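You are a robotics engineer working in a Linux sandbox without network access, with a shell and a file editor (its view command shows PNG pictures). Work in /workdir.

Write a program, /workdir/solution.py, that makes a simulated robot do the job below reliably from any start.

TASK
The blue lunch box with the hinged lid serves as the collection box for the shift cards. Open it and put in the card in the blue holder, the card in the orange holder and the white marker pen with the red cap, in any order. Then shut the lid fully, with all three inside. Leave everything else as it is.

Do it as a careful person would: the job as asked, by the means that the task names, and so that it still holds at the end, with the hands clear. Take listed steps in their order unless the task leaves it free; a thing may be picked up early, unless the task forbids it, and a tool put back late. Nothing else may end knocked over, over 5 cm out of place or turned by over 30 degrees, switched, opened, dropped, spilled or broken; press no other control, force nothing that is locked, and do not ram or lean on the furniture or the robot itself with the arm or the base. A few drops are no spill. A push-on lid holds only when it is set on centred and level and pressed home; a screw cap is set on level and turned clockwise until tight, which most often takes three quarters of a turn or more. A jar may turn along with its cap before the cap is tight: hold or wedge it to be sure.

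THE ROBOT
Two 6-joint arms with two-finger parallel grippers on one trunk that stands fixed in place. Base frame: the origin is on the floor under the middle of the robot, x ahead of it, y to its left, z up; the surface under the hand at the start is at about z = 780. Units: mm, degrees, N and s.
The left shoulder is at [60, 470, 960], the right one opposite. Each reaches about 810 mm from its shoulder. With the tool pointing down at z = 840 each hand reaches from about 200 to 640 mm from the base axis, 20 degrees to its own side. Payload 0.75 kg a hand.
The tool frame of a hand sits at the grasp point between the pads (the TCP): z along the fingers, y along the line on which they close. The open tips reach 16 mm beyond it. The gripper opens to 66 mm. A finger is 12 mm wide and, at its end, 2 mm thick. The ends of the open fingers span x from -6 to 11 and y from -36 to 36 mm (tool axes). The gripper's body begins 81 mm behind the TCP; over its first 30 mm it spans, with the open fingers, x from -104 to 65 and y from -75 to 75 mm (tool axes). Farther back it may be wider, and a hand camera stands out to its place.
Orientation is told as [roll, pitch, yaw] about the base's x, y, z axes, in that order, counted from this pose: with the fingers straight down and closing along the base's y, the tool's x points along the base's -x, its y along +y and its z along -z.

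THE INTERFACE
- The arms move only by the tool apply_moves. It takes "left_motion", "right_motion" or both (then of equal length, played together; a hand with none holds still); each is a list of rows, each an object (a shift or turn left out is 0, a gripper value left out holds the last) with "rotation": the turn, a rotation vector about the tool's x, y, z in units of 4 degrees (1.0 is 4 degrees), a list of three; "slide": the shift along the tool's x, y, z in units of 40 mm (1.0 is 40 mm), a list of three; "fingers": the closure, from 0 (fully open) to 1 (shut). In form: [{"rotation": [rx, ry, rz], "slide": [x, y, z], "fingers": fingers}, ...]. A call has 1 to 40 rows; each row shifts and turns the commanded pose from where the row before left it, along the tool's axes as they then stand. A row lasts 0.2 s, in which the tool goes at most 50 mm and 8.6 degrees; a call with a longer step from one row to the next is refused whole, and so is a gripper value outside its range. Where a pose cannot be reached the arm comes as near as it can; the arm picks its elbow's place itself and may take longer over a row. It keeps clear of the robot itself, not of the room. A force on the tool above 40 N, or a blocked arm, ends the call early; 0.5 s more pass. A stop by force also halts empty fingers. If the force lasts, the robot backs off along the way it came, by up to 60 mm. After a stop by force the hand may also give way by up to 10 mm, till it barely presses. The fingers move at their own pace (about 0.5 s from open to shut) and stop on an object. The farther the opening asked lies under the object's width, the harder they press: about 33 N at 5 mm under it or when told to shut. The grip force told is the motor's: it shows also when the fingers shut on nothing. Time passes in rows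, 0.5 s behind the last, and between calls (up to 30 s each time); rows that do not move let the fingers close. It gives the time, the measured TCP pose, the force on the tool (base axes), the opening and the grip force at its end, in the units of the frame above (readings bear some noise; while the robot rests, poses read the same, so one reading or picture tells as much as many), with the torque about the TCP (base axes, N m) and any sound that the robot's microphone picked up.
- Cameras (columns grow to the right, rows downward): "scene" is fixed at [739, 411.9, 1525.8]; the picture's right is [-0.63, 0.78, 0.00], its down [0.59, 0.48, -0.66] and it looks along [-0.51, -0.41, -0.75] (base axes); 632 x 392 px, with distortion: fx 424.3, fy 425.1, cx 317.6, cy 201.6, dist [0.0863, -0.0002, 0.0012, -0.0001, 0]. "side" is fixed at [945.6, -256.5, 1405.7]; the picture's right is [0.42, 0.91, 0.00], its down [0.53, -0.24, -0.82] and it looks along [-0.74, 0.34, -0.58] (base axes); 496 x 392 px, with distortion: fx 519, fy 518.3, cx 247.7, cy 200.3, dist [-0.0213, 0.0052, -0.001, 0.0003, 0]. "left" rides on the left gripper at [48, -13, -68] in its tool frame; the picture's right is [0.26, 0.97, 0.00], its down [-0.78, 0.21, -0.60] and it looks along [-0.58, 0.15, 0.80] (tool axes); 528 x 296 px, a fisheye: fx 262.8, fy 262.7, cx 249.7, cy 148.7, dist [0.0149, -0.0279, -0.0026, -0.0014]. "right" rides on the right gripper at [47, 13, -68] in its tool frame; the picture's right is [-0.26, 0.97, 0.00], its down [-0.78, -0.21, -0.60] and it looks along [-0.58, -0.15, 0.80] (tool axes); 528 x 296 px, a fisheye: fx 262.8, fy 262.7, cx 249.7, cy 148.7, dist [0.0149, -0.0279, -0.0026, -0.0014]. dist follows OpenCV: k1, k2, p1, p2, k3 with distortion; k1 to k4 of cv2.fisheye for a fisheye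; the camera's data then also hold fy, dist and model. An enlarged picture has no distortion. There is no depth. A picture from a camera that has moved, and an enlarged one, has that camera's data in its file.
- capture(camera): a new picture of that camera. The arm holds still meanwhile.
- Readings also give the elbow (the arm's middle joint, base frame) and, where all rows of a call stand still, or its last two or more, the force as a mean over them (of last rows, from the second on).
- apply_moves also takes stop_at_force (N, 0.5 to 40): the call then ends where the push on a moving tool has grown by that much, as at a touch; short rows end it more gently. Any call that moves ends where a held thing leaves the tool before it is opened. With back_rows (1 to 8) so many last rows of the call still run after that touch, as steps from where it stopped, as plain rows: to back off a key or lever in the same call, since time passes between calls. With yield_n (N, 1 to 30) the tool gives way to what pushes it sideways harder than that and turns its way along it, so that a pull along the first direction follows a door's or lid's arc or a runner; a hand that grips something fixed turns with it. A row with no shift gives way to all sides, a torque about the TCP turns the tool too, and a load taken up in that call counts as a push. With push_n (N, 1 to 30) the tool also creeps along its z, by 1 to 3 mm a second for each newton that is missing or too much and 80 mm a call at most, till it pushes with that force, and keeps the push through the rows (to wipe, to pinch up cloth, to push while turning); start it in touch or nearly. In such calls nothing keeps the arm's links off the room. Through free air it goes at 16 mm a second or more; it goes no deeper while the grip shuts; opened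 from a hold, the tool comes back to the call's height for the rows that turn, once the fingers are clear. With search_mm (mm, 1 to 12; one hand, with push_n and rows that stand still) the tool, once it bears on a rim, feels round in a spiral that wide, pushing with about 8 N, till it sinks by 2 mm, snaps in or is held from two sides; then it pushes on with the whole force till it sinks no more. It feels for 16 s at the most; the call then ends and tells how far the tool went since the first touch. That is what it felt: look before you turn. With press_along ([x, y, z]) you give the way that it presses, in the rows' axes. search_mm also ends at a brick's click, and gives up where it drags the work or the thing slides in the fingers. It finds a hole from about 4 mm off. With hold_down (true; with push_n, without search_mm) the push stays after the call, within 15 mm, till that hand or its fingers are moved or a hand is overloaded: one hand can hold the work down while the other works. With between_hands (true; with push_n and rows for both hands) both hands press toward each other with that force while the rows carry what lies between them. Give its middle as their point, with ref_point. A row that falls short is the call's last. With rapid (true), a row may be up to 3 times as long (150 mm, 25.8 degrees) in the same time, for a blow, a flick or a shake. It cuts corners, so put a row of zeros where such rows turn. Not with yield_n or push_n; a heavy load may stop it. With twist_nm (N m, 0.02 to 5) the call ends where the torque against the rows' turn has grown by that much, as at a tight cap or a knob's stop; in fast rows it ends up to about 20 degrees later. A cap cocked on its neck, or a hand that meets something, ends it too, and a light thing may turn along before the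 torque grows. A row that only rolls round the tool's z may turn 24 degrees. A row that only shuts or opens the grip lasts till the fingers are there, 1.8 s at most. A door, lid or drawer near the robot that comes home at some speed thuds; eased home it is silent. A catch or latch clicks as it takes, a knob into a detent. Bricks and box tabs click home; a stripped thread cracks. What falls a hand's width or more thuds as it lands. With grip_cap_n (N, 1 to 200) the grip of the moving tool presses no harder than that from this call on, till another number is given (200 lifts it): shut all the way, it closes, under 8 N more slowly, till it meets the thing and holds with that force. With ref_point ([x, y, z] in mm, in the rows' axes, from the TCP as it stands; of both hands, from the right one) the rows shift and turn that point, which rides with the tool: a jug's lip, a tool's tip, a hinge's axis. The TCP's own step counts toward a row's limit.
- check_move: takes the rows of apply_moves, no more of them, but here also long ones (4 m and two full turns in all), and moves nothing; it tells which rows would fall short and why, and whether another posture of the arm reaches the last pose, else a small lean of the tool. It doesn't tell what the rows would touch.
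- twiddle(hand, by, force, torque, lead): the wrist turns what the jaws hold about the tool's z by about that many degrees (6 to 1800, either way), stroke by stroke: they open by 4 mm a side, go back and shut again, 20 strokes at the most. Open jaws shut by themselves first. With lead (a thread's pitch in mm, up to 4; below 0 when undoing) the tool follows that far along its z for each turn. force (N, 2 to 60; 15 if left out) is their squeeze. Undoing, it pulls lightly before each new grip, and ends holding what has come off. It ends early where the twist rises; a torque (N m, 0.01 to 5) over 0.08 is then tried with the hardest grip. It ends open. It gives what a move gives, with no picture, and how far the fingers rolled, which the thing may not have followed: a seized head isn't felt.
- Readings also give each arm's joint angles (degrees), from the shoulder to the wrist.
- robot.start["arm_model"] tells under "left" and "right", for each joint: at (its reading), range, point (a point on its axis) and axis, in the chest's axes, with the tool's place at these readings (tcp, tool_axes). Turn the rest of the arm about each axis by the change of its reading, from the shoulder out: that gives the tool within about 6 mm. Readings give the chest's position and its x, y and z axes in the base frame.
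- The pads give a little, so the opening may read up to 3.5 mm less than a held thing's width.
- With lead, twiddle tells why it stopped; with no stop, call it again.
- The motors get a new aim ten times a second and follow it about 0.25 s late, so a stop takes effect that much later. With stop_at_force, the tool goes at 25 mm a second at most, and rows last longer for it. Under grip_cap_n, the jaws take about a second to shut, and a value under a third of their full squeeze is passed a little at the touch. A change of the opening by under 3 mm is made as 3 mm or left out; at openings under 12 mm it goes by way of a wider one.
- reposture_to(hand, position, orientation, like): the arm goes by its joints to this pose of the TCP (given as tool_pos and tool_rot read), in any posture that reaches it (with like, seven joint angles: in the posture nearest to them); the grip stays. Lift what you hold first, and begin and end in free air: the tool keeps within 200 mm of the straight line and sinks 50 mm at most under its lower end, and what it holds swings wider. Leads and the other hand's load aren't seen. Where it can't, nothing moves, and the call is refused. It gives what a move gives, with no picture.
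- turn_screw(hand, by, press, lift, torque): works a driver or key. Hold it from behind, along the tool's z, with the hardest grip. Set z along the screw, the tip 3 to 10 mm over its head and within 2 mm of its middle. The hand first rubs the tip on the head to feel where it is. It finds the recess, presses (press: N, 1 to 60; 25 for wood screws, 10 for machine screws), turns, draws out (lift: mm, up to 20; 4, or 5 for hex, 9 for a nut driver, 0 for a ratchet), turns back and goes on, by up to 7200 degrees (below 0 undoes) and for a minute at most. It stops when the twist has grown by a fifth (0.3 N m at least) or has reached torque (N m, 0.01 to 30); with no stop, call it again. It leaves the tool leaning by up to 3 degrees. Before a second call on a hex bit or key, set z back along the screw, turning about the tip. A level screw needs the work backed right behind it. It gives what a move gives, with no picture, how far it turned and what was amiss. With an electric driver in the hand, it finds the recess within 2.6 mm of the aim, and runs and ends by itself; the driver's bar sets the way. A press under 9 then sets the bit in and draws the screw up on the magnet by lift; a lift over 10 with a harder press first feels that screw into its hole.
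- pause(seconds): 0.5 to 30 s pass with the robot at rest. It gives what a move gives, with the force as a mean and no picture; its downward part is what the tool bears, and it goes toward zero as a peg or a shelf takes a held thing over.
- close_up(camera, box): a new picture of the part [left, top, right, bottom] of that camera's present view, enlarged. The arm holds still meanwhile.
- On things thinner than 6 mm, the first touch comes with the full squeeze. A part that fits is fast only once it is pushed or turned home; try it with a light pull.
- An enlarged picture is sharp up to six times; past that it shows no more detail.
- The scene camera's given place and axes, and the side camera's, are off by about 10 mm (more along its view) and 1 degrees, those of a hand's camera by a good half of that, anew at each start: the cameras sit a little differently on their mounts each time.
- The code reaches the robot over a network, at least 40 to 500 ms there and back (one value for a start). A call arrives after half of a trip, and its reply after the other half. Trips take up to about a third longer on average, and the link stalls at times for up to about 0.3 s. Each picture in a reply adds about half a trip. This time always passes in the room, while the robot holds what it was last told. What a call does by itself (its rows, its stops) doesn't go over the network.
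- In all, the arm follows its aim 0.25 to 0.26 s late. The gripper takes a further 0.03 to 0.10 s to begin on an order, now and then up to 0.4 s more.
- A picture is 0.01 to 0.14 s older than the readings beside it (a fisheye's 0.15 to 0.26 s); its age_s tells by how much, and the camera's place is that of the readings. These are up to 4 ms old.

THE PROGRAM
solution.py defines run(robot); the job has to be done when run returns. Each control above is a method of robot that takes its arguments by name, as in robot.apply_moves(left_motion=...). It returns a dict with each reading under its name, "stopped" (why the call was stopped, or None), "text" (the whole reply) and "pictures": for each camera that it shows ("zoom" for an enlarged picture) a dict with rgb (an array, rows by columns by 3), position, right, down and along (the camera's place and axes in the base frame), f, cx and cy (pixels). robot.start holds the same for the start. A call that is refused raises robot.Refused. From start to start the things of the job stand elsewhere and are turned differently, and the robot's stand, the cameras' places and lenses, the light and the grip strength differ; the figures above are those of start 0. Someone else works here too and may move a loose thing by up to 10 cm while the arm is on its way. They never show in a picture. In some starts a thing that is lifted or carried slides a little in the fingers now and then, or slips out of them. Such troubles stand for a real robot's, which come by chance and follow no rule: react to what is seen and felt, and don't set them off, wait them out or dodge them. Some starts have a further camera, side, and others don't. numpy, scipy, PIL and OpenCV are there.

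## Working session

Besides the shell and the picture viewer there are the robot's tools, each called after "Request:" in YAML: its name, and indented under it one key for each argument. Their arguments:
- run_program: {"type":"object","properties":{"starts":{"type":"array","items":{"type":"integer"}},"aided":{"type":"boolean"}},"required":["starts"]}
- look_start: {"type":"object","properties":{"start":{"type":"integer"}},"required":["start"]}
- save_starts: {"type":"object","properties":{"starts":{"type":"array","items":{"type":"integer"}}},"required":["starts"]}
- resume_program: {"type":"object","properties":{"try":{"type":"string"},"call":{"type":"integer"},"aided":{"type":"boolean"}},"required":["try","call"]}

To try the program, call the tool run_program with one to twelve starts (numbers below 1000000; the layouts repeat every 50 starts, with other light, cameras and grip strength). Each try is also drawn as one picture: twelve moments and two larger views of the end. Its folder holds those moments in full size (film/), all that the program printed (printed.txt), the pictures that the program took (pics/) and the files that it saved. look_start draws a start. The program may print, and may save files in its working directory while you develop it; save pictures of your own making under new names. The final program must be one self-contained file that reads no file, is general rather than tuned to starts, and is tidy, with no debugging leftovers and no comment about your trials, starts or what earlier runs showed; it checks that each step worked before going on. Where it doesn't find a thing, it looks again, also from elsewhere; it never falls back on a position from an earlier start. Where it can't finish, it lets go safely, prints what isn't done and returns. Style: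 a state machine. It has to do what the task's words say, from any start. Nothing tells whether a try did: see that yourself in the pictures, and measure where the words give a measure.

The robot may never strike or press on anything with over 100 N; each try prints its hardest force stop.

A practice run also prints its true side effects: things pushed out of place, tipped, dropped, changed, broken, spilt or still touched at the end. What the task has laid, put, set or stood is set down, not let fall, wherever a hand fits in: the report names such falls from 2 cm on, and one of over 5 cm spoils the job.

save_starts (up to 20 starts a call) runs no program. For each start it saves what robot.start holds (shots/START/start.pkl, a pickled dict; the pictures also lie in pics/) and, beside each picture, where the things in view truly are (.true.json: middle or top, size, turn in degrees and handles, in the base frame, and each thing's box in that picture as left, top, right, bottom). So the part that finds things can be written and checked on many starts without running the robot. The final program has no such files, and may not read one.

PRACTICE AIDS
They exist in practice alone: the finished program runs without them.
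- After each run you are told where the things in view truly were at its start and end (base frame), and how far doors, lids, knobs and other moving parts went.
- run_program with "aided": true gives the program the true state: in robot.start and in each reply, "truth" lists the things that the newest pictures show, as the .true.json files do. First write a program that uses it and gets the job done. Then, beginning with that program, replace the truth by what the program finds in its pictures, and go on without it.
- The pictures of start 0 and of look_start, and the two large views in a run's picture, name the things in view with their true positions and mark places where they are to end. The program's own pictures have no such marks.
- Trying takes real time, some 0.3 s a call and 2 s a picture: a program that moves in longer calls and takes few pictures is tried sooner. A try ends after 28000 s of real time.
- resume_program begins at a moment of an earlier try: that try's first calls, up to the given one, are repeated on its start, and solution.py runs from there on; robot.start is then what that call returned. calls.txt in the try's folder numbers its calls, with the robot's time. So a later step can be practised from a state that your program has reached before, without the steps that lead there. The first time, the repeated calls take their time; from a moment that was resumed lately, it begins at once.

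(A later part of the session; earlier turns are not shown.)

```bash
cd /workdir; ls; ls src dev; wc -l src/*; cat src/p1_geometry.py src/p2_vision.py
```

```text
dev
pics
runs
shots
solution.py
src
start0
tmp
dev:
arm0.py
colstat.py
common.py
exp010.py
exp012.py
exp013.py
explib.py
f1.py
f2.py
fitbox.py
fitfinger.py
g1.py
kin.py
lay.py
lib.py
mont.py
t_band.py
t_fixed.py
t_force.py
t_front.py
t_gauge.py
t_gauge2.py
t_hand.py
t_over.py
t_plan.py
t_plan2.py
t_plan3.py

src:
p1_geometry.py
p2_vision.py
p3_shapes.py
p4_room.py
p5_plans.py
p6_arm.py
  125 src/p1_geometry.py
  165 src/p2_vision.py
  231 src/p3_shapes.py
  114 src/p4_room.py
  298 src/p5_plans.py
  167 src/p6_arm.py
 1100 total
"""Put both shift cards and the marker pen into the lunch box, then shut it.

The fixed cameras give the layout, a planner picks arm and hand poses that are in reach
and clear of the room, and the hand cameras give the last millimetres before each contact.
Units are mm and degrees; poses are (position, rotation matrix) in the base frame.
"""
import copy
import itertools
from collections import Counter, namedtuple

import cv2
import numpy as np
from scipy.spatial.transform import Rotation

TABLE = 780.0
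X, Y, Z = np.eye(3)
HANDS = ('left', 'right')
SIDE = {'left': 1, 'right': -1}
DOWN = np.diag([-1.0, 1.0, -1.0])


# ---------------------------------------------------------------- geometry

def turn(axis, degrees):
    """Rotation matrices about a coordinate axis (0, 1 or 2), for one angle or many."""
    angle = np.radians(np.asarray(degrees, float))
    i, j = (axis + 1) % 3, (axis + 2) % 3
    matrix = np.zeros(angle.shape + (3, 3))
    matrix[..., axis, axis] = 1
    matrix[..., i, i] = matrix[..., j, j] = np.cos(angle)
    matrix[..., j, i] = np.sin(angle)
    matrix[..., i, j] = -np.sin(angle)
    return matrix


def from_rotvec(degrees):
    return Rotation.from_rotvec(degrees, degrees=True).as_matrix()


def to_rotvec(matrix):
    return Rotation.from_matrix(matrix).as_rotvec(degrees=True)


def wrap(degrees, period=360.0):
    return (degrees + period / 2) % period - period / 2


def norm(vectors):
    return np.linalg.norm(vectors, axis=-1)


def unit(vectors):
    return vectors / norm(vectors)[..., None]


def steps_to(start, end, count):
    """count evenly spaced values after start, the last of them being end."""
    return np.linspace(start, end, max(int(np.ceil(count)), 1) + 1)[1:]


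def on_table(place, points):
    """Points of a thing that stands on the table at place = (x, y, yaw), in the base frame."""
    return np.asarray(points, float) @ turn(2, place[2]).T + [place[0], place[1], TABLE]


def in_place(place, points):
    """The reverse of on_table."""
    return (np.asarray(points, float) - [place[0], place[1], TABLE]) @ turn(2, place[2])


def cuboid(xs, ys, zs):
    return np.array(list(itertools.product(xs, ys, zs)), float)


def rounded_ring(half_x, half_y, radius, z):
    angles = np.radians([quarter * 90 + step for quarter in range(4) for step in range(0, 91, 15)])
    corners = np.repeat([[1, 1], [-1, 1], [-1, -1], [1, -1]], 7, axis=0) * [half_x - radius, half_y - radius]
    xy = corners + radius * np.column_stack([np.cos(angles), np.sin(angles)])
    return np.column_stack([xy, np.full(len(xy), z)])


def rod(axis, ends, radius, centre):
    """A cylinder along a coordinate axis; centre holds the two other coordinates."""
    angles = np.radians(np.arange(0, 360, 22.5))
    disc = np.asarray(centre) + radius * np.column_stack([np.cos(angles), np.sin(angles)])
    return np.vstack([np.insert(disc, axis, end, axis=1) for end in ends])


# ---------------------------------------------------------------- arm kinematics

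UPPER_ARM, FOREARM, HAND = np.hypot(300.0, 60.0), 300.0, 199.8
ELBOW_BEND = np.degrees(np.arctan2(60.0, 300.0))
JOINT_LOW = np.array([-170, -100, 20, -170, -100, -170.0])
JOINT_HIGH = np.array([170, 68, 170, 170, 122, 170.0])


def shoulder(hand):
    return np.array([60.0, 470.0 * SIDE[hand], 960.0])


def forward(hand, joints):
    """TCP position, tool axes, elbow and wrist for one set of six joint angles or many."""
    q, side = np.moveaxis(np.asarray(joints, float), -1, 0), SIDE[hand]
    waist = turn(2, -side * q[0])
    elbow = shoulder(hand) + UPPER_ARM * (waist @ turn(1, q[1] + ELBOW_BEND))[..., 2]
    forearm = waist @ turn(1, q[1] + q[2])
    wrist = elbow + FOREARM * forearm[..., 2]
    axes = forearm @ turn(2, -side * q[3]) @ turn(1, q[4]) @ turn(2, -side * q[5])
    return wrist + HAND * axes[..., 2], axes, elbow, wrist


def inverse(hand, position, axes):
    """Joint angles, elbow up, for one pose or many; an arm that falls short comes out straight."""
    side = SIDE[hand]
    wrist = position - HAND * axes[..., 2] - shoulder(hand)
    x, y, z = np.moveaxis(wrist, -1, 0)
    cosine = (norm(wrist) ** 2 - UPPER_ARM ** 2 - FOREARM ** 2) / (2 * UPPER_ARM * FOREARM)
    bend = np.arccos(np.clip(cosine, -1, 1))
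    lean = np.arctan2(np.hypot(x, y), z) - np.arctan2(FOREARM * np.sin(bend), UPPER_ARM + FOREARM * np.cos(bend))
    heading, lean, bend = np.degrees([np.arctan2(y, x), lean, bend])
    rest = np.swapaxes(turn(2, heading) @ turn(1, lean + bend), -1, -2) @ axes
    roll = np.degrees(np.arctan2(rest[..., 1, 2], rest[..., 0, 2]))
    pitch = np.degrees(np.arccos(np.clip(rest[..., 2, 2], -1, 1)))
    spin = np.degrees(np.arctan2(rest[..., 2, 1], -rest[..., 2, 0]))
    return np.stack([-side * heading, lean - ELBOW_BEND, bend + ELBOW_BEND, -side * roll, pitch, -side * spin], -1)


# ---------------------------------------------------------------- pictures

TABLE_COLOUR = np.array([78.0, 155.0, 122.0])


def ramp(values, low, high):
    return np.clip((values - low) / (high - low), 0, 1)


def sample(image, pixels):
    """Image values at an array of pixel positions; zero outside the picture."""
    grid = np.nan_to_num(pixels, nan=-9).clip(-9, 9999).astype(np.float32).reshape(-1, pixels.shape[-2], 2)
    values = cv2.remap(image, grid, None, cv2.INTER_LINEAR, borderMode=cv2.BORDER_CONSTANT)
    return values.reshape(pixels.shape[:-1] + image.shape[2:])


def colour_maps(rgb):
    """How much each pixel looks like each colour, with the bench mat as the white balance."""
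    image = cv2.GaussianBlur(rgb.astype(np.float32), (0, 0), 0.6) + 1
    r, g, b = np.moveaxis(image, -1, 0)
    mat = (g - r > 0.25 * g) & (g - b > 0.06 * g) & (g > 60)
    if mat.mean() > 0.02:
        seen = np.median(image[mat], axis=0)
        brightness = np.percentile(g[mat], 70) / seen[1]
        image *= TABLE_COLOUR / seen / brightness
    top, bottom = image.max(-1), image.min(-1)
    hue = (g - b) / np.maximum(r - b, 1)
    maps = {
        'table': ramp((g - r) / (g + 10), 0.16, 0.3) * ramp((g - b) / (g + 10), 0.02, 0.1),
        'blue': ramp((b - g) / (b + 15), 0.12, 0.2) * ramp(b - r, 15, 35),
        'orange': ramp((r - b) / r, 0.1, 0.25) * ramp(hue, 0.15, 0.3) * ramp(hue, 1.1, 0.85) * ramp(r, 110, 150),
        'red': ramp((r - np.maximum(g, b)) / r, 0.08, 0.2) * ramp(r, 50, 80) * ramp(hue, 0.35, 0.2),
        'white': ramp(bottom, 95, 150) * ramp((top - bottom) / top, 0.32, 0.2),
        'dark': ramp(top, 125, 95) * ramp(top - bottom, 38, 24),
        'darkness': -top / 100,
        'blueness': (b - g) / 80,
        'paleness': (r + b - 2 * g) / 110,
        'redness': (r - g) / 110,
        'whiteness': bottom / 130,
    }
    maps['pen'] = np.maximum(maps['red'], ramp(bottom, 70, 110) * (1 - maps['table']) * (1 - maps['blue']))
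    return {name: values.astype(np.float32) for name, values in maps.items()}


class View:
    """A picture with its camera's lens and place.

    `doubt` is how far that place may be off: in tilt about `pivot`, and in height.
    """

    def __init__(self, picture):
        self.rgb = picture['rgb']
        self.maps = colour_maps(self.rgb)
        self.position = np.array(picture['position'], float)
        axes = np.column_stack([picture['right'], picture['down'], picture['along']])
        self.axes = Rotation.from_matrix(axes).as_matrix()
        self.focal = np.array([picture['f'], picture.get('fy', picture['f'])])
        self.centre = np.array([picture['cx'], picture['cy']])
        self.fisheye = picture.get('model') == 'fisheye'
        self.distortion = np.pad(np.array(picture.get('dist', []), float), (0, 5))[:5]
        self.seen = np.ones(self.rgb.shape[:2], np.float32)
        self.pivot, self.doubt = self.position, (0.7, 12.0)

    def move(self, rotation, pivot, shift):
        self.position = pivot + rotation @ (self.position - pivot) + shift
        self.pivot = pivot + rotation @ (self.pivot - pivot) + shift
        self.axes = rotation @ self.axes

    def shows(self, colour, points):
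        return sample(self.maps[colour] * self.seen, self.project(points))

    def project(self, points):
        x, y, z = np.moveaxis((points - self.position) @ self.axes, -1, 0)
        k = self.distortion
        if self.fisheye:
            radius = np.hypot(x, y) + 1e-9
            angle = np.arctan2(radius, z)
            scale = angle * np.polyval([k[3], k[2], k[1], k[0], 1], angle ** 2) / radius
            flat, valid = np.stack([x * scale, y * scale], -1), angle < 1.15
        else:
            x, y = x / z, y / z
            square = x * x + y * y
            scale = np.polyval([k[4], k[1], k[0], 1], square)
            flat = np.stack([x * scale + 2 * k[2] * x * y + k[3] * (square + 2 * x * x),
                             y * scale + 2 * k[3] * x * y + k[2] * (square + 2 * y * y)], -1)
            valid = (z > 0) & (square < 1.5)
        return np.where(valid[..., None], flat * self.focal + self.centre, np.nan)

    def flatten(self, points, towards):
        """Distortion-free image coordinates for a camera that faces a given point."""
        along = unit(towards - self.position)
        right = unit(np.cross(self.axes[:, 1], along))
        local = (points - self.position) @ np.column_stack([right, np.cross(along, right), along])
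        return (1000 * local[:, :2] / np.maximum(local[:, 2:], 1)).astype(np.float32)

    def cast(self, points, level):
        """Where the rays through these points meet a level plane."""
        rays = points - self.position
        return self.position + rays * (level - self.position[2]) / np.minimum(rays[:, 2:], -20)

    def hide(self, parts, margin=2):
        """Marks the image of these convex parts as telling nothing about what lies behind them."""
        for part in parts:
            hull = cv2.convexHull(self.flatten(part, part.mean(0)), returnPoints=False).ravel()
            rim = np.linspace(part[hull], part[np.roll(hull, -1)], 8, axis=1).reshape(-1, 3)
            pixels = self.project(rim)
            pixels = pixels[np.isfinite(pixels[:, 0])].round().astype(np.int32)
            if len(pixels) > 2:
                cv2.fillPoly(self.seen, [pixels], 0)
                cv2.polylines(self.seen, [pixels], True, 0, 2 * margin)

    def outline(self, parts, spacing):
        """Points on the outline of a union of convex parts, and the outline's direction there."""
        towards = np.vstack(parts).mean(0)
        flats = [self.flatten(part, towards) for part in parts]
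        hulls = [cv2.convexHull(flat, returnPoints=False).ravel() for flat in flats]
        points, directions = [], []
        for index, (part, hull) in enumerate(zip(parts, hulls)):
            starts, steps = part[hull], part[np.roll(hull, -1)] - part[hull]
            lengths = norm(np.roll(flats[index][hull], -1, 0) - flats[index][hull])
            ends = np.cumsum(lengths)
            marks = np.arange(0, ends[-1], 1000 * spacing / norm(towards - self.position))
            edge = np.searchsorted(ends, marks, side='right')
            rim = starts[edge] + steps[edge] * (1 - (ends[edge] - marks) / lengths[edge])[:, None]
            flat_rim, free = self.flatten(rim, towards), np.ones(len(rim), bool)
            for other in range(len(parts)):
                if other != index:
                    corners = flats[other][hulls[other]]
                    sides, offsets = np.roll(corners, -1, 0) - corners, flat_rim[:, None] - corners
                    free &= (sides[:, 0] * offsets[..., 1] - sides[:, 1] * offsets[..., 0] < 0).any(1)
            points.append(rim[free])
            directions.append(unit(steps[edge])[free])
        return np.vstack(points), np.vstack(directions)

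    def edges(self, points, directions, reach, contrast, inside, outside):
        """The nearest edge across the outline at each point: place, outward normal and strength."""
        pixels = self.project(points)
        tangents = unit(self.project(points + 0.2 * directions) - pixels)
        normals = np.column_stack([tangents[:, 1], -tangents[:, 0]])
        offsets = np.arange(-reach - 4, reach + 4.1, 0.5)
        lines = pixels[:, None] + offsets[:, None] * normals[:, None]
        profile, seen = sample(contrast, lines), sample(self.seen, lines)
        drop = profile[:, 6:-10] - profile[:, 10:-6]
        inner, outer = sample(inside, lines) * seen, sample(outside, lines) * seen
        fitting = np.maximum(inner[:, :-16], inner[:, 4:-12]) * np.maximum(outer[:, 16:], outer[:, 12:-4])
        score = drop * fitting * np.exp(-0.7 * (offsets[8:-8] / reach) ** 2)
        rows, best = np.arange(len(points)), score[:, 1:-1].argmax(1) + 1
        before, peak, after = drop[rows, best - 1], drop[rows, best], drop[rows, best + 1]
        shift = np.clip(0.25 * (after - before) / np.maximum(2 * peak - before - after, 1e-4), -0.7, 0.7)
        found = pixels + (offsets[8:-8][best] + shift)[:, None] * normals
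        return np.nan_to_num(found), np.nan_to_num(normals), ramp(peak * fitting[rows, best], 0.06, 0.2)


def least_squares(residuals, start, weights, spread, scale):
    """Robust Gauss-Newton steps on pixel residuals; spread is each unknown's prior deviation from zero."""
    x = np.array(start, float)
    for _ in range(4):
        error = np.nan_to_num(residuals(x), nan=1e3)
        slopes = np.nan_to_num(np.column_stack([(residuals(x + step) - error) / 0.01 for step in 0.01 * np.eye(len(x))]))
        trust = 0.3 * weights / (1 + (error / scale) ** 2) ** 2 / max(scale, 1)
        normal = slopes.T @ (slopes * trust[:, None]) + np.diag(1 / np.square(spread))
        x -= np.linalg.solve(normal, slopes.T @ (trust * error) + x / np.square(spread))
    return x, np.nan_to_num(residuals(x), nan=1e3), np.sqrt(np.diag(np.linalg.inv(normal)))
```

```bash
cd /workdir; cat src/p3_shapes.py
```

```text
# ---------------------------------------------------------------- shapes and finding them

class Shape:
    """What a thing looks like, in its own frame (origin on the table under its middle).

    patches: (colour, convex part), painted in order, for the coarse search.
    contours: (convex parts, contrast map, inner colour, outer colour), for the edge fit.
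    """

    def __init__(self, patches, contours, level, period):
        self.patches, self.contours, self.level, self.period = patches, contours, level, period

    def parts(self, place):
        return [on_table(place, part) for _, part in self.patches]


def card_shape(colour, contrast):
    holder, label = cuboid((-43, 43), (-27, 27), (0.4, 5.6)), cuboid((-36, 36), (-20, 20), (6,))
    return Shape([(colour, holder), ('white', label)],
                 [([holder], contrast, colour, 'table'), ([label], 'whiteness', 'white', colour)], 5, 180)


def pen_shape():
    barrel, cap = rod(0, (-67.5, 21), 8.2, (0, 8.6)), rod(0, (21, 66.5), 9, (0, 9))
    return Shape([('white', barrel), ('red', cap)], [([barrel, cap], 'paleness', 'pen', 'table')], 9, 360)


# The box's own x axis points to the side with the lip.
HINGE = np.array([-71.0, 0.0, 44.0])
LID_OPEN = 105.0
LIP, LIP_RADIUS = np.array([71.5, 0.0, 51.0]), 3.5
BOX_FLOOR, BOX_RIM, BOX_TOP = 4.0, 43.0, 67.0


def with_lid(points, angle):
    """Points on the shut lid, after it has swung up by this angle."""
    return (np.asarray(points, float) - HINGE) @ turn(1, -angle).T + HINGE


def box_shape(lid_angle):
    body = np.vstack([rounded_ring(63, 99, 23, 0), rounded_ring(69, 105, 25, BOX_RIM)])
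    lid = np.vstack([rounded_ring(69, 105, 25, 44), rounded_ring(66.5, 102.5, 24, 63.5), rounded_ring(60, 96, 22, BOX_TOP)])
    lip = rod(1, (-33, 33), LIP_RADIUS, LIP[::2])
    parts = [body, with_lid(lid, lid_angle), with_lid(lip, lid_angle)]
    return Shape([('blue', part) for part in parts], [(parts, 'blueness', 'blue', 'table')], 35, 360 if lid_angle else 180)


ITEMS = {'blue card': card_shape('blue', 'blueness'), 'orange card': card_shape('orange', 'redness'), 'pen': pen_shape()}
SHUT_BOX, OPEN_BOX = box_shape(0), box_shape(LID_OPEN)


def plane_grid(centre, radius, cell, level):
    steps = np.arange(-(radius // cell), radius // cell + 1) * cell
    x, y = np.meshgrid(centre[0] + steps, centre[1] + steps)
    return np.dstack([x, y, np.full(x.shape, TABLE + level)])


def search(view, shape, centre, radius, yaws=None, surround='table', cell=3.0):
    """The score (0 to 1) and place of the best match of a shape within a radius of a point."""
    yaws = np.arange(0, shape.period, 7.5) if yaws is None else yaws
    outlines = [[view.cast(part, TABLE + shape.level)[:, :2] - centre[:2] for part in shape.parts([*centre[:2], yaw])]
                for yaw in yaws]
    half = int(min(max(np.abs(np.vstack(outline)).max() for outline in outlines), 330) / cell) + 7
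    grid = plane_grid(centre, radius + half * cell, cell, shape.level)
    pixels = view.project(grid)
    known = sample(view.seen * (1 - view.maps['dark']), pixels)
    colours = list(dict.fromkeys(colour for colour, _ in shape.patches))
    evidence = [sample(view.maps[colour], pixels) * known + 0.3 * (1 - known) for colour in colours]
    if len(colours) > 1:
        evidence[0] = cv2.dilate(evidence[0], np.ones((2, 2)))
    around = sample(view.maps[surround], pixels) * known + 0.6 * (1 - known)
    within = norm(grid[half:-half, half:-half, :2] - centre[:2]) <= radius
    best = (0.0, np.array([*centre[:2], yaws[0]]))
    for yaw, outline in zip(yaws, outlines):
        template = np.zeros((2 * half + 1, 2 * half + 1), np.uint8)
        for (colour, _), corners in zip(shape.patches, outline):
            hull = cv2.convexHull(np.round(16 * (corners / cell + half)).astype(np.int32))
            cv2.fillConvexPoly(template, hull, colours.index(colour) + 1, shift=4)
        distance = cv2.distanceTransform((template == 0).astype(np.uint8), cv2.DIST_L2, 3) * cell
        masks = [template == index + 1 for index in range(len(colours))] + [(distance > 2) & (distance < 13)]
        score = within.astype(np.float32)
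        for image, mask in zip(evidence + [around], masks):
            score *= cv2.matchTemplate(image, np.float32(mask / max(mask.sum(), 1)), cv2.TM_CCORR)
        row, column = np.unravel_index(score.argmax(), score.shape)
        if score[row, column] > best[0]:
            best = (float(score[row, column]), np.array([*grid[row + half, column + half, :2], yaw]))
    return best


class Fit:
    """A shape fitted to its edges in a view, together with the view's own error in height and tilt.

    The camera truly stands `lift` higher than told and is turned by `tilt` about its pivot.
    `support` is the share of the outline that lies on an edge in the picture.
    """

    def __init__(self, view, shape, place, slack=14.0):
        self.view, self.guess = copy.copy(view), np.array(place, float)
        spread = np.array([40, 40, 20, view.doubt[0], view.doubt[0], view.doubt[1]])
        per_mm = view.focal[0] / norm(on_table(place, [0, 0, shape.level]) - view.position)
        reach = max(slack * per_mm, 5)
        x = np.zeros(6)
        for reach in np.maximum(reach * np.array([1, 1, 0.6, 0.35, 0.2, 0.1]), 2.5).round():
            points, found, normals, weights = self.match(shape, x, reach, max(3.0, 1.5 / per_mm))
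            x, error, self.deviation = least_squares(
                lambda x: ((view.project(self.as_seen(x, points)) - found) * normals).sum(1), x, weights, spread, reach / 3)
        self.place, self.tilt, self.lift = self.guess + x[:3], from_rotvec([x[3], x[4], 0]), x[5]
        self.x = x
        self.support = float(np.mean(weights * (np.abs(error) < 1 + 0.5 * per_mm)))

    def as_seen(self, x, points):
        """Where the thing's own points appear to lie, to the uncorrected camera."""
        offsets = on_table(self.guess + x[:3], points) - x[5] * Z - self.view.pivot
        return self.view.pivot + offsets @ from_rotvec([x[3], x[4], 0])

    def match(self, shape, x, reach, spacing):
        origin, *axes = self.as_seen(x, np.vstack([np.zeros(3), np.eye(3)]))
        matches = []
        for parts, *maps in shape.contours:
            points, directions = self.view.outline([self.as_seen(x, part) for part in parts], spacing)
            edges = self.view.edges(points, directions, reach, *(self.view.maps[name] for name in maps))
            matches.append(((points - origin) @ (np.array(axes) - origin).T, *edges))
        return [np.concatenate(column) for column in zip(*matches)]


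def find(view, shape, centre, radius, yaws=None):
    """The shape's Fit within a radius of a point, or None if the view doesn't show it there."""
    is_box = shape in (SHUT_BOX, OPEN_BOX)
    if is_box and radius > 70:
        _, centre = search(view, shape, centre, radius, np.arange(0, shape.period, 15), cell=6)
        radius, yaws = 40, centre[2] + np.arange(-15, 16, 5)
    score, place = search(view, shape, centre, radius, yaws, cell=4 if is_box else 3)
    if score < 0.22:
        return None
    fit = Fit(view, shape, place)
    fit.score = score
    return fit


def find_gauge(views):
    """The score and the place of the height gauge: a dark base with a white anvil, and a head over it."""
    marks = [('dark', rounded_ring(70, 80, 20, 30)[::2] - 20 * Y), ('dark', rounded_ring(48, 48, 48, 30)[::3]),
             ('white', rounded_ring(22, 22, 22, 31)[::3]), ('dark', cuboid((-32, 0, 32), (-5, 15), (180, 250)))]
    grid = plane_grid((680, -100), 320, 8, 0).reshape(-1, 1, 3)
    score = sum(sample((view.maps[colour] - 0.5) * view.seen, view.project(grid + points)).mean(1)
                for view in views for colour, points in marks)
    return score.max(), grid[score.argmax(), 0] * [1, 1, 0]


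def front_evidence(fit):
    """Above zero if the lip is on the fitted box's +x side and the hinges on its -x side."""
    view = fit.view
    shade = np.log(cv2.GaussianBlur(view.rgb[..., 2].astype(np.float32), (0, 0), 0.6) + 10)
    usable = (1 - view.maps['dark']) * (1 - view.maps['white']) * (1 - view.maps['red']) * view.seen

    def step(side, depth, heights, lighter, darker):
        """How much lighter one stretch of a long wall is than its neighbour, on both halves of the wall."""
        steps = []
        for half in (1, -1):
            stretches = [cuboid([side * depth], half * np.linspace(*span, 6), heights) for span in (lighter, darker)]
            pixels = view.project(fit.as_seen(fit.x, np.array(stretches)))
            if sample(usable, pixels).mean(1).min() > 0.7:
                steps.append(np.subtract(*sample(shade, pixels).mean(1)))
        return np.clip(np.mean(steps), -0.3, 0.3) if steps else 0.0

    def lip_like(side):
        lip = step(side, 73, (51, 52.5, 54), (10, 28), (42, 60))
        plate = step(side, 70.5, (30, 33, 36), (28, 35), (12, 22))
        hinge = step(side, 72.5, (41, 43, 45), (43, 60), (28, 34))
        return lip + plate - hinge

    return lip_like(1) - lip_like(-1)


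# ---------------------------------------------------------------- the hand and its camera

OPEN_WIDTH = 66.0
TIP = np.array([4.2, 0.0, 16.0])


def finger_corners(side, width, back):
    """The four corners of a finger's section, `back` mm behind its tip, in tool axes."""
    outer = width / 2 + 0.3 + min(0.46 * back, 27.5)
    inner = width / 2 + 0.08 * back
    return cuboid((-0.9 - min(0.34 * back, 25), 9.3 + min(0.22 * back, 20)), (side * inner, side * outer), (16 - back,))


def finger_parts(width):
    return [np.vstack([finger_corners(side, width, back) for back in backs])
            for side in (1, -1) for backs in ((0, 30), (30, 58))]


def finger_edges():
    """The straight edges of the open fingers that the hand camera sees: points and directions."""
    points, directions = [], []
    for side in (1, -1):
        near, far = np.array([9.3, side * 33.16, 16]), np.array([-0.95, side * 33.0, 16])
        ridge, pad = np.array([0.198, side * 0.451, -1]), np.array([-0.331, side * 0.083, -1])
        for start, end, count in ((near + 24 * ridge, near + ridge, 14),
                                  (0.8 * near + 0.2 * far, 0.2 * near + 0.8 * far, 6),
                                  (far + 1.5 * pad, far + 30 * pad, 14)):
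            points.append(np.linspace(start, end, count))
            directions.append(np.tile(-side * unit(end - start), (count, 1)))
    return np.vstack(points), np.vstack(directions)


def calibrate_mount(view):
    """Corrects a hand camera's place (given in tool axes) by the open fingers that it shows.

    Returns the share of the fingers' edges that was found.
    """
    points, directions = finger_edges()
    pixels, dark = view.project(points), view.maps['dark']
    tangents = unit(view.project(points + 0.2 * directions) - pixels)
    across = 5 * np.column_stack([tangents[:, 1], -tangents[:, 0]])
    shifts = cuboid(np.arange(-18, 19, 2), np.arange(-16, 17, 2), np.arange(-24, 25, 3))
    pixels = view.project(points[::2] - shifts[:, None])
    scores = (sample(dark, pixels - across[::2]) * (1 - sample(dark, pixels + across[::2]))).mean(1)
    x = np.concatenate([shifts[scores.argmax()], np.zeros(3)])

    def as_seen(x):
        return (points - view.position - x[:3]) @ from_rotvec(x[3:]) + view.position

    for reach in (12, 7, 4, 3):
        found, normals, weights = view.edges(as_seen(x), directions, reach, view.maps['darkness'], dark, 1 - dark)
        x, error, _ = least_squares(lambda x: ((view.project(as_seen(x)) - found) * normals).sum(1),
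                                    x, weights, np.array([5, 5, 7, 0.5, 0.5, 0.5]), reach / 3)
    view.position, view.axes = view.position + x[:3], from_rotvec(x[3:]) @ view.axes
    return float(np.mean(weights * (np.abs(error) < 1.5)))
```

```bash
cd /workdir; cat src/p4_room.py src/p6_arm.py
```

```text
# ---------------------------------------------------------------- the room, and what a pose costs in it

HOPELESS = 50.0
CLUTTER = 25.0
PARK = {hand: np.array([170.0, 260.0 * SIDE[hand], 1060.0]) for hand in HANDS}
PALM = np.vstack([cuboid((-30, 36), np.linspace(-75, 75, 7), (-68, -96)),
                  cuboid((-104, -67), (-25, 25), (-85, -130)),
                  cuboid((65,), (-35, 0, 35), (-68, -92))])
NO_POINTS = np.zeros((0, 3))


def finger_points(width):
    return np.vstack([finger_corners(side, width, back) for side in (1, -1) for back in (0, 14, 28, 42, 58)])


def penalty(value, good, bad):
    """0 where a value is good, 1 where it is bad, and rising steeply beyond."""
    return np.maximum((value - good) / (bad - good), 0) ** 3


class Block:
    """An obstacle: a cuboid with rounded upright edges or, if hollow, the wall around such a cuboid.

    `gaps` holds a good and a bad distance from it.
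    """

    def __init__(self, place, xs, ys, zs, gaps, corner=0.0, lid_angle=0.0, hollow=False):
        self.centre = on_table(place, with_lid(np.mean([xs, ys, zs], axis=1), lid_angle)).astype(np.float32)
        self.axes = (turn(2, place[2]) @ turn(1, -lid_angle)).astype(np.float32)
        self.half = np.ptp([xs, ys, zs], axis=1) / 2
        self.gaps, self.corner, self.hollow = gaps, corner, hollow

    def cost(self, points, radii=0.0):
        x, y, z = (np.abs((points - self.centre) @ axis) - float(half) for axis, half in zip(self.axes.T, self.half))
        side = self.outside(x + self.corner, y + self.corner) - self.corner
        gap = self.outside(-side if self.hollow else side, z)
        return penalty((gap - radii).min(-1), *self.gaps)

    @staticmethod
    def outside(a, b):
        """The signed distance from the quadrant a <= 0, b <= 0."""
        return np.sqrt(np.maximum(a, 0) ** 2 + np.maximum(b, 0) ** 2) + np.minimum(np.maximum(a, b), 0)


def body_block(box, gaps=(14, 2)):
    return Block(box, (-70, 70), (-105, 105), (-50, BOX_RIM), gaps, corner=25)


def wall_block(box):
    return Block(box, (-62, 62), (-98, 98), (-50, BOX_RIM), (16, 1), corner=24, hollow=True)


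def lid_block(box, angle, gaps=(20, 4)):
    return Block(box, (-70, 73), (-105, 105), (44, BOX_TOP), gaps, corner=25, lid_angle=angle)


def posture_cost(joints):
    slack = np.minimum(joints - JOINT_LOW, JOINT_HIGH - joints)
    limits = penalty(slack, np.array([10, 5, 44, 12, 12, 12]), np.array([2, 0.5, 23, 3, 3, 3])).sum(-1)
    return np.where(slack.min(-1) < 0, HOPELESS, limits + penalty(joints[..., 4], 30, 12))


def pose_cost(hand, position, axes, blocks, points, margin=0.0):
    """How awkward or tight each of many poses is: 0 is easy, 1 is barely possible.

    `points` are those of the fingers and of what they hold, in tool axes.
    """
    size = np.broadcast_shapes(position.shape[:-1], axes.shape[:-2])
    position, axes = np.broadcast_to(position, size + (3,)).reshape(-1, 3), np.broadcast_to(axes, size + (3, 3)).reshape(-1, 3, 3)
    joints = inverse(hand, position, axes)
    cost = posture_cost(joints)
    local = np.vstack([PALM, points])
    radii = np.concatenate([np.zeros(len(local)), np.full(9, 36)]).astype(np.float32) + np.float32(margin)
    reachable = np.flatnonzero(cost < 8)
    for rows in np.array_split(reachable, len(reachable) // 2000 + 1):
        _, _, elbow, wrist = forward(hand, joints[rows])
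        links = [np.linspace(position[rows] - 125 * axes[rows, :, 2], wrist, 3, axis=1), np.linspace(wrist, elbow, 7, axis=1)[:, 1:]]
        body = np.concatenate([position[rows, None] + local @ np.swapaxes(axes[rows], 1, 2), *links], 1).astype(np.float32)
        cost[rows] += penalty(body[:, :len(PALM), 2].min(1) - TABLE, CLUTTER + 12, CLUTTER - 4)
        cost[rows] += sum(block.cost(body, radii) for block in blocks)
    cost[cost >= 8] = HOPELESS
    return cost.reshape(size)


class Scene:
    """What is known of the bench. Places are (x, y, yaw)."""

    def __init__(self):
        self.box = None
        self.lid_open = False
        self.gauge = None
        self.loose = {}
        self.stowed = {}
        self.ground = []

    def fixtures(self, hand):
        """The robot's own plate, the parked other hand and the height gauge."""
        blocks = [Block((0, 0, 0), (-300, 188), (-620, 620), (-100, 55), (22, 4)),
                  Block(PARK[hand] * [1, -1, 0], (-90, 110), (-200, 200) + SIDE[hand] * np.array([-115, -115]), (255, 620), (40, 5))]
        if self.gauge is not None:
            blocks += [Block(self.gauge, (-90, 90), (-135, 75), (-50, 31), (18, 0)),
                       Block(self.gauge, (-42, 42), (-110, 36), (150, 315), (50, 15)),
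                       Block(self.gauge, (-15, 15), (-110, 10), (0, 150), (45, 12))]
        return blocks

    def blocks(self, hand, lid_open=None):
        lid_open = self.lid_open if lid_open is None else lid_open
        return self.fixtures(hand) + [body_block(self.box), lid_block(self.box, LID_OPEN * lid_open)]

    def bare(self, points):
        """How surely the bench is bare at each point."""
        return np.max([view.shows('table', points) for view in self.ground], axis=0)


# ---------------------------------------------------------------- moving an arm

class Setback(Exception):
    """A step didn't work out."""


def joint_play(hand, joints):
    """How far a joint's command must lead it: a part for the arm's weight, and one for friction."""
    _, axes, elbow, wrist = forward(hand, joints)
    outward = unit((wrist - shoulder(hand)) * [1, 1, 0])
    ahead, aside = axes[:, 2] @ outward, axes[:, 2] @ np.cross(Z, outward) * SIDE[hand]
    at_elbow = (wrist - elbow) @ outward / 300 + ahead / 4
    at_shoulder = (elbow - shoulder(hand)) @ outward / 300 + at_elbow
    weight = np.array([0, -0.92 * at_shoulder, -0.28 * at_elbow, -0.6 * aside, -0.48 * ahead, 0])
    return weight, np.array([0.19, 0.37 + 0.52 * abs(at_shoulder), 0.57 * abs(at_elbow), 0.14, 0.26, 0.22])


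def axes_of(reading):
    return Rotation.from_euler('xyz', reading, degrees=True).as_matrix() @ DOWN


class Arm:
    """One arm with its hand camera.

    The true tool is turned by `twist` (in tool axes) and stands `lift` higher than the motors tell;
    the camera measures both. `position` and `axes` are the true ones.
    """

    def __init__(self, robot, hand):
        self.robot, self.hand = robot, hand
        self.twist, self.lift = np.eye(3), 0.0
        self.bias = np.zeros((2, 6))
        self.command = None
        self.load = None
        self.mount = None
        self.read(robot.start)

    def read(self, reply):
        self.reply = reply
        self.told = np.array(reply[self.hand + '_tool_pos']), axes_of(reply[self.hand + '_tool_rot'])
        self.joints = inverse(self.hand, *self.told)
        self.width = reply[self.hand + '_width']

    @property
    def position(self):
        return self.told[0] + self.lift * Z

    @property
    def axes(self):
        return self.told[1] @ self.twist

    def joints_for(self, positions, axes):
        return inverse(self.hand, positions - self.lift * Z, axes @ self.twist.T).clip(JOINT_LOW + 1, JOINT_HIGH - 0.5)

    def points(self):
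        """Points of the fingers and of what they hold, in tool axes."""
        return np.vstack([finger_points(self.width), NO_POINTS if self.load is None else self.load])

    def synchronise(self):
        """Tells the arm its present pose outright, so that the relative rows have a known start."""
        self.command = self.joints + joint_play(self.hand, self.joints)[0]
        position, axes = forward(self.hand, self.command)[:2]
        self.read(self.robot.reposture_to(
            hand=self.hand, position=position.tolist(), like=list(self.reply[self.hand + '_joint angles']),
            orientation=Rotation.from_matrix(axes @ DOWN).as_euler('xyz', degrees=True).tolist()))

    def send(self, rows):
        self.read(self.robot.apply_moves(**{self.hand + '_motion': rows}))
        if self.reply['stopped']:
            self.command = None
            raise Setback(f'the {self.hand} arm stopped: {self.reply["stopped"]}')

    def follow(self, path, touching=False):
        """Moves through a list of joint angles, one a row, allowing for sag and friction."""
        if self.command is None:
            self.synchronise()
        commands, before = [self.command], self.joints
        way = np.zeros(6)
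        for joints in path:
            weight, friction = joint_play(self.hand, joints)
            moving = np.abs(joints - before) > 0.02
            way = np.where(moving, np.sign(joints - before), way)
            low, high = weight + np.outer((-1, 1), friction) + self.bias
            command = joints + np.where(moving, np.where(way > 0, high, low), np.clip(commands[-1] - before, low, high))
            change = np.abs(command - commands[-1])
            commands += list(steps_to(commands[-1], command, max(change.sum() / 8.4, change[:3].sum() / 3.4)))
            before = joints
        positions, axes = forward(self.hand, np.array(commands + commands[-1:]))[:2]
        rows = [{'rotation': (to_rotvec(axes[row].T @ axes[row + 1]) / 4).tolist(),
                 'slide': ((positions[row + 1] - positions[row]) @ axes[row] / 40).tolist()} for row in range(len(axes) - 1)]
        for first in range(0, len(rows), 40):
            self.send(rows[first:first + 40])
        self.command = commands[-1]
        position, axes = forward(self.hand, path[-1])[:2]
        if norm(position - self.told[0]) > 20 or norm(to_rotvec(axes.T @ self.told[1])) > 7:
            self.command = None
            raise Setback(f'the {self.hand} arm fell short')
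        if not touching:
            self.bias = (self.bias + 0.5 * (path[-1] - self.joints) * [way < 0, way > 0]).clip(-0.6, 0.6)

    def route(self, corners):
        """Moves from corner to corner by the joints."""
        path = [self.joints]
        for corner in corners[1:]:
            goal = self.joints_for(*forward(self.hand, corner)[:2])
            change = np.abs(goal - path[-1])
            path += list(steps_to(path[-1], goal, max(change.sum() / 7.5, change[:3].sum() / 3))) + [goal]
        self.follow(path[1:])

    def line(self, positions, axes=None, step=10.0, touching=False):
        """Moves in straight lines through one pose or several, at most `step` mm a row."""
        positions = np.reshape(positions, (-1, 3))
        turns = np.broadcast_to(self.axes if axes is None else axes, (len(positions), 3, 3))
        start, start_axes, path = self.position, self.axes, []
        for end, end_axes in zip(positions, turns):
            change = to_rotvec(end_axes @ start_axes.T)
            shares = steps_to(0, 1, max(norm(end - start) / step, norm(change) / 4))[:, None]
            path += list(self.joints_for(start + shares * (end - start), from_rotvec(shares * change) @ start_axes))
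            start, start_axes = end, end_axes
        self.follow(path, touching)

    def settle(self, position, axes):
        """Goes to a pose in free air and trims what error is left."""
        for _ in range(3):
            self.line(position, axes)
            if norm(self.position - position) < 1.6:
                break

    def grip(self, width):
        if abs(width - self.width) > 2:
            self.send([{'fingers': 1 - width / OPEN_WIDTH}])

    def calibrate(self, picture):
        """Measures the camera's place on the hand from a picture of the open fingers."""
        view = View(picture)
        view.move(self.told[1].T, self.told[0], -self.told[0])
        support = calibrate_mount(view)
        if self.mount is None or support > self.mount.support:
            self.mount, view.support = view, support

    def masked(self, view):
        """A view in tool axes, with the fingers and what they hold hidden."""
        view.position, view.axes, view.seen = self.mount.position, self.mount.axes, np.ones_like(view.seen)
        view.hide(finger_parts(self.width) + ([] if self.load is None else [self.load]))
        view.pivot = np.zeros(3)
        return view

    def unobstructed(self):
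        """What the camera can see, in tool axes, less a border."""
        view = self.masked(copy.copy(self.mount))
        view.seen = cv2.erode(view.seen, np.ones((15, 15)), borderValue=0)
        return view

    def look(self):
        self.read(self.robot.pause(seconds=0.5))
        view = self.masked(View(self.robot.capture(camera=self.hand)['pictures'][self.hand]))
        view.move(self.axes, np.zeros(3), self.position)
        view.doubt = (2.5, 4.0)
        return view

    def correct(self, view, rotation, lift):
        """Takes over what a fit has shown about the hand's true pose, and corrects its view as well."""
        self.twist = self.told[1].T @ rotation @ self.axes
        self.lift += lift
        view.move(rotation, view.pivot, lift * Z)
```

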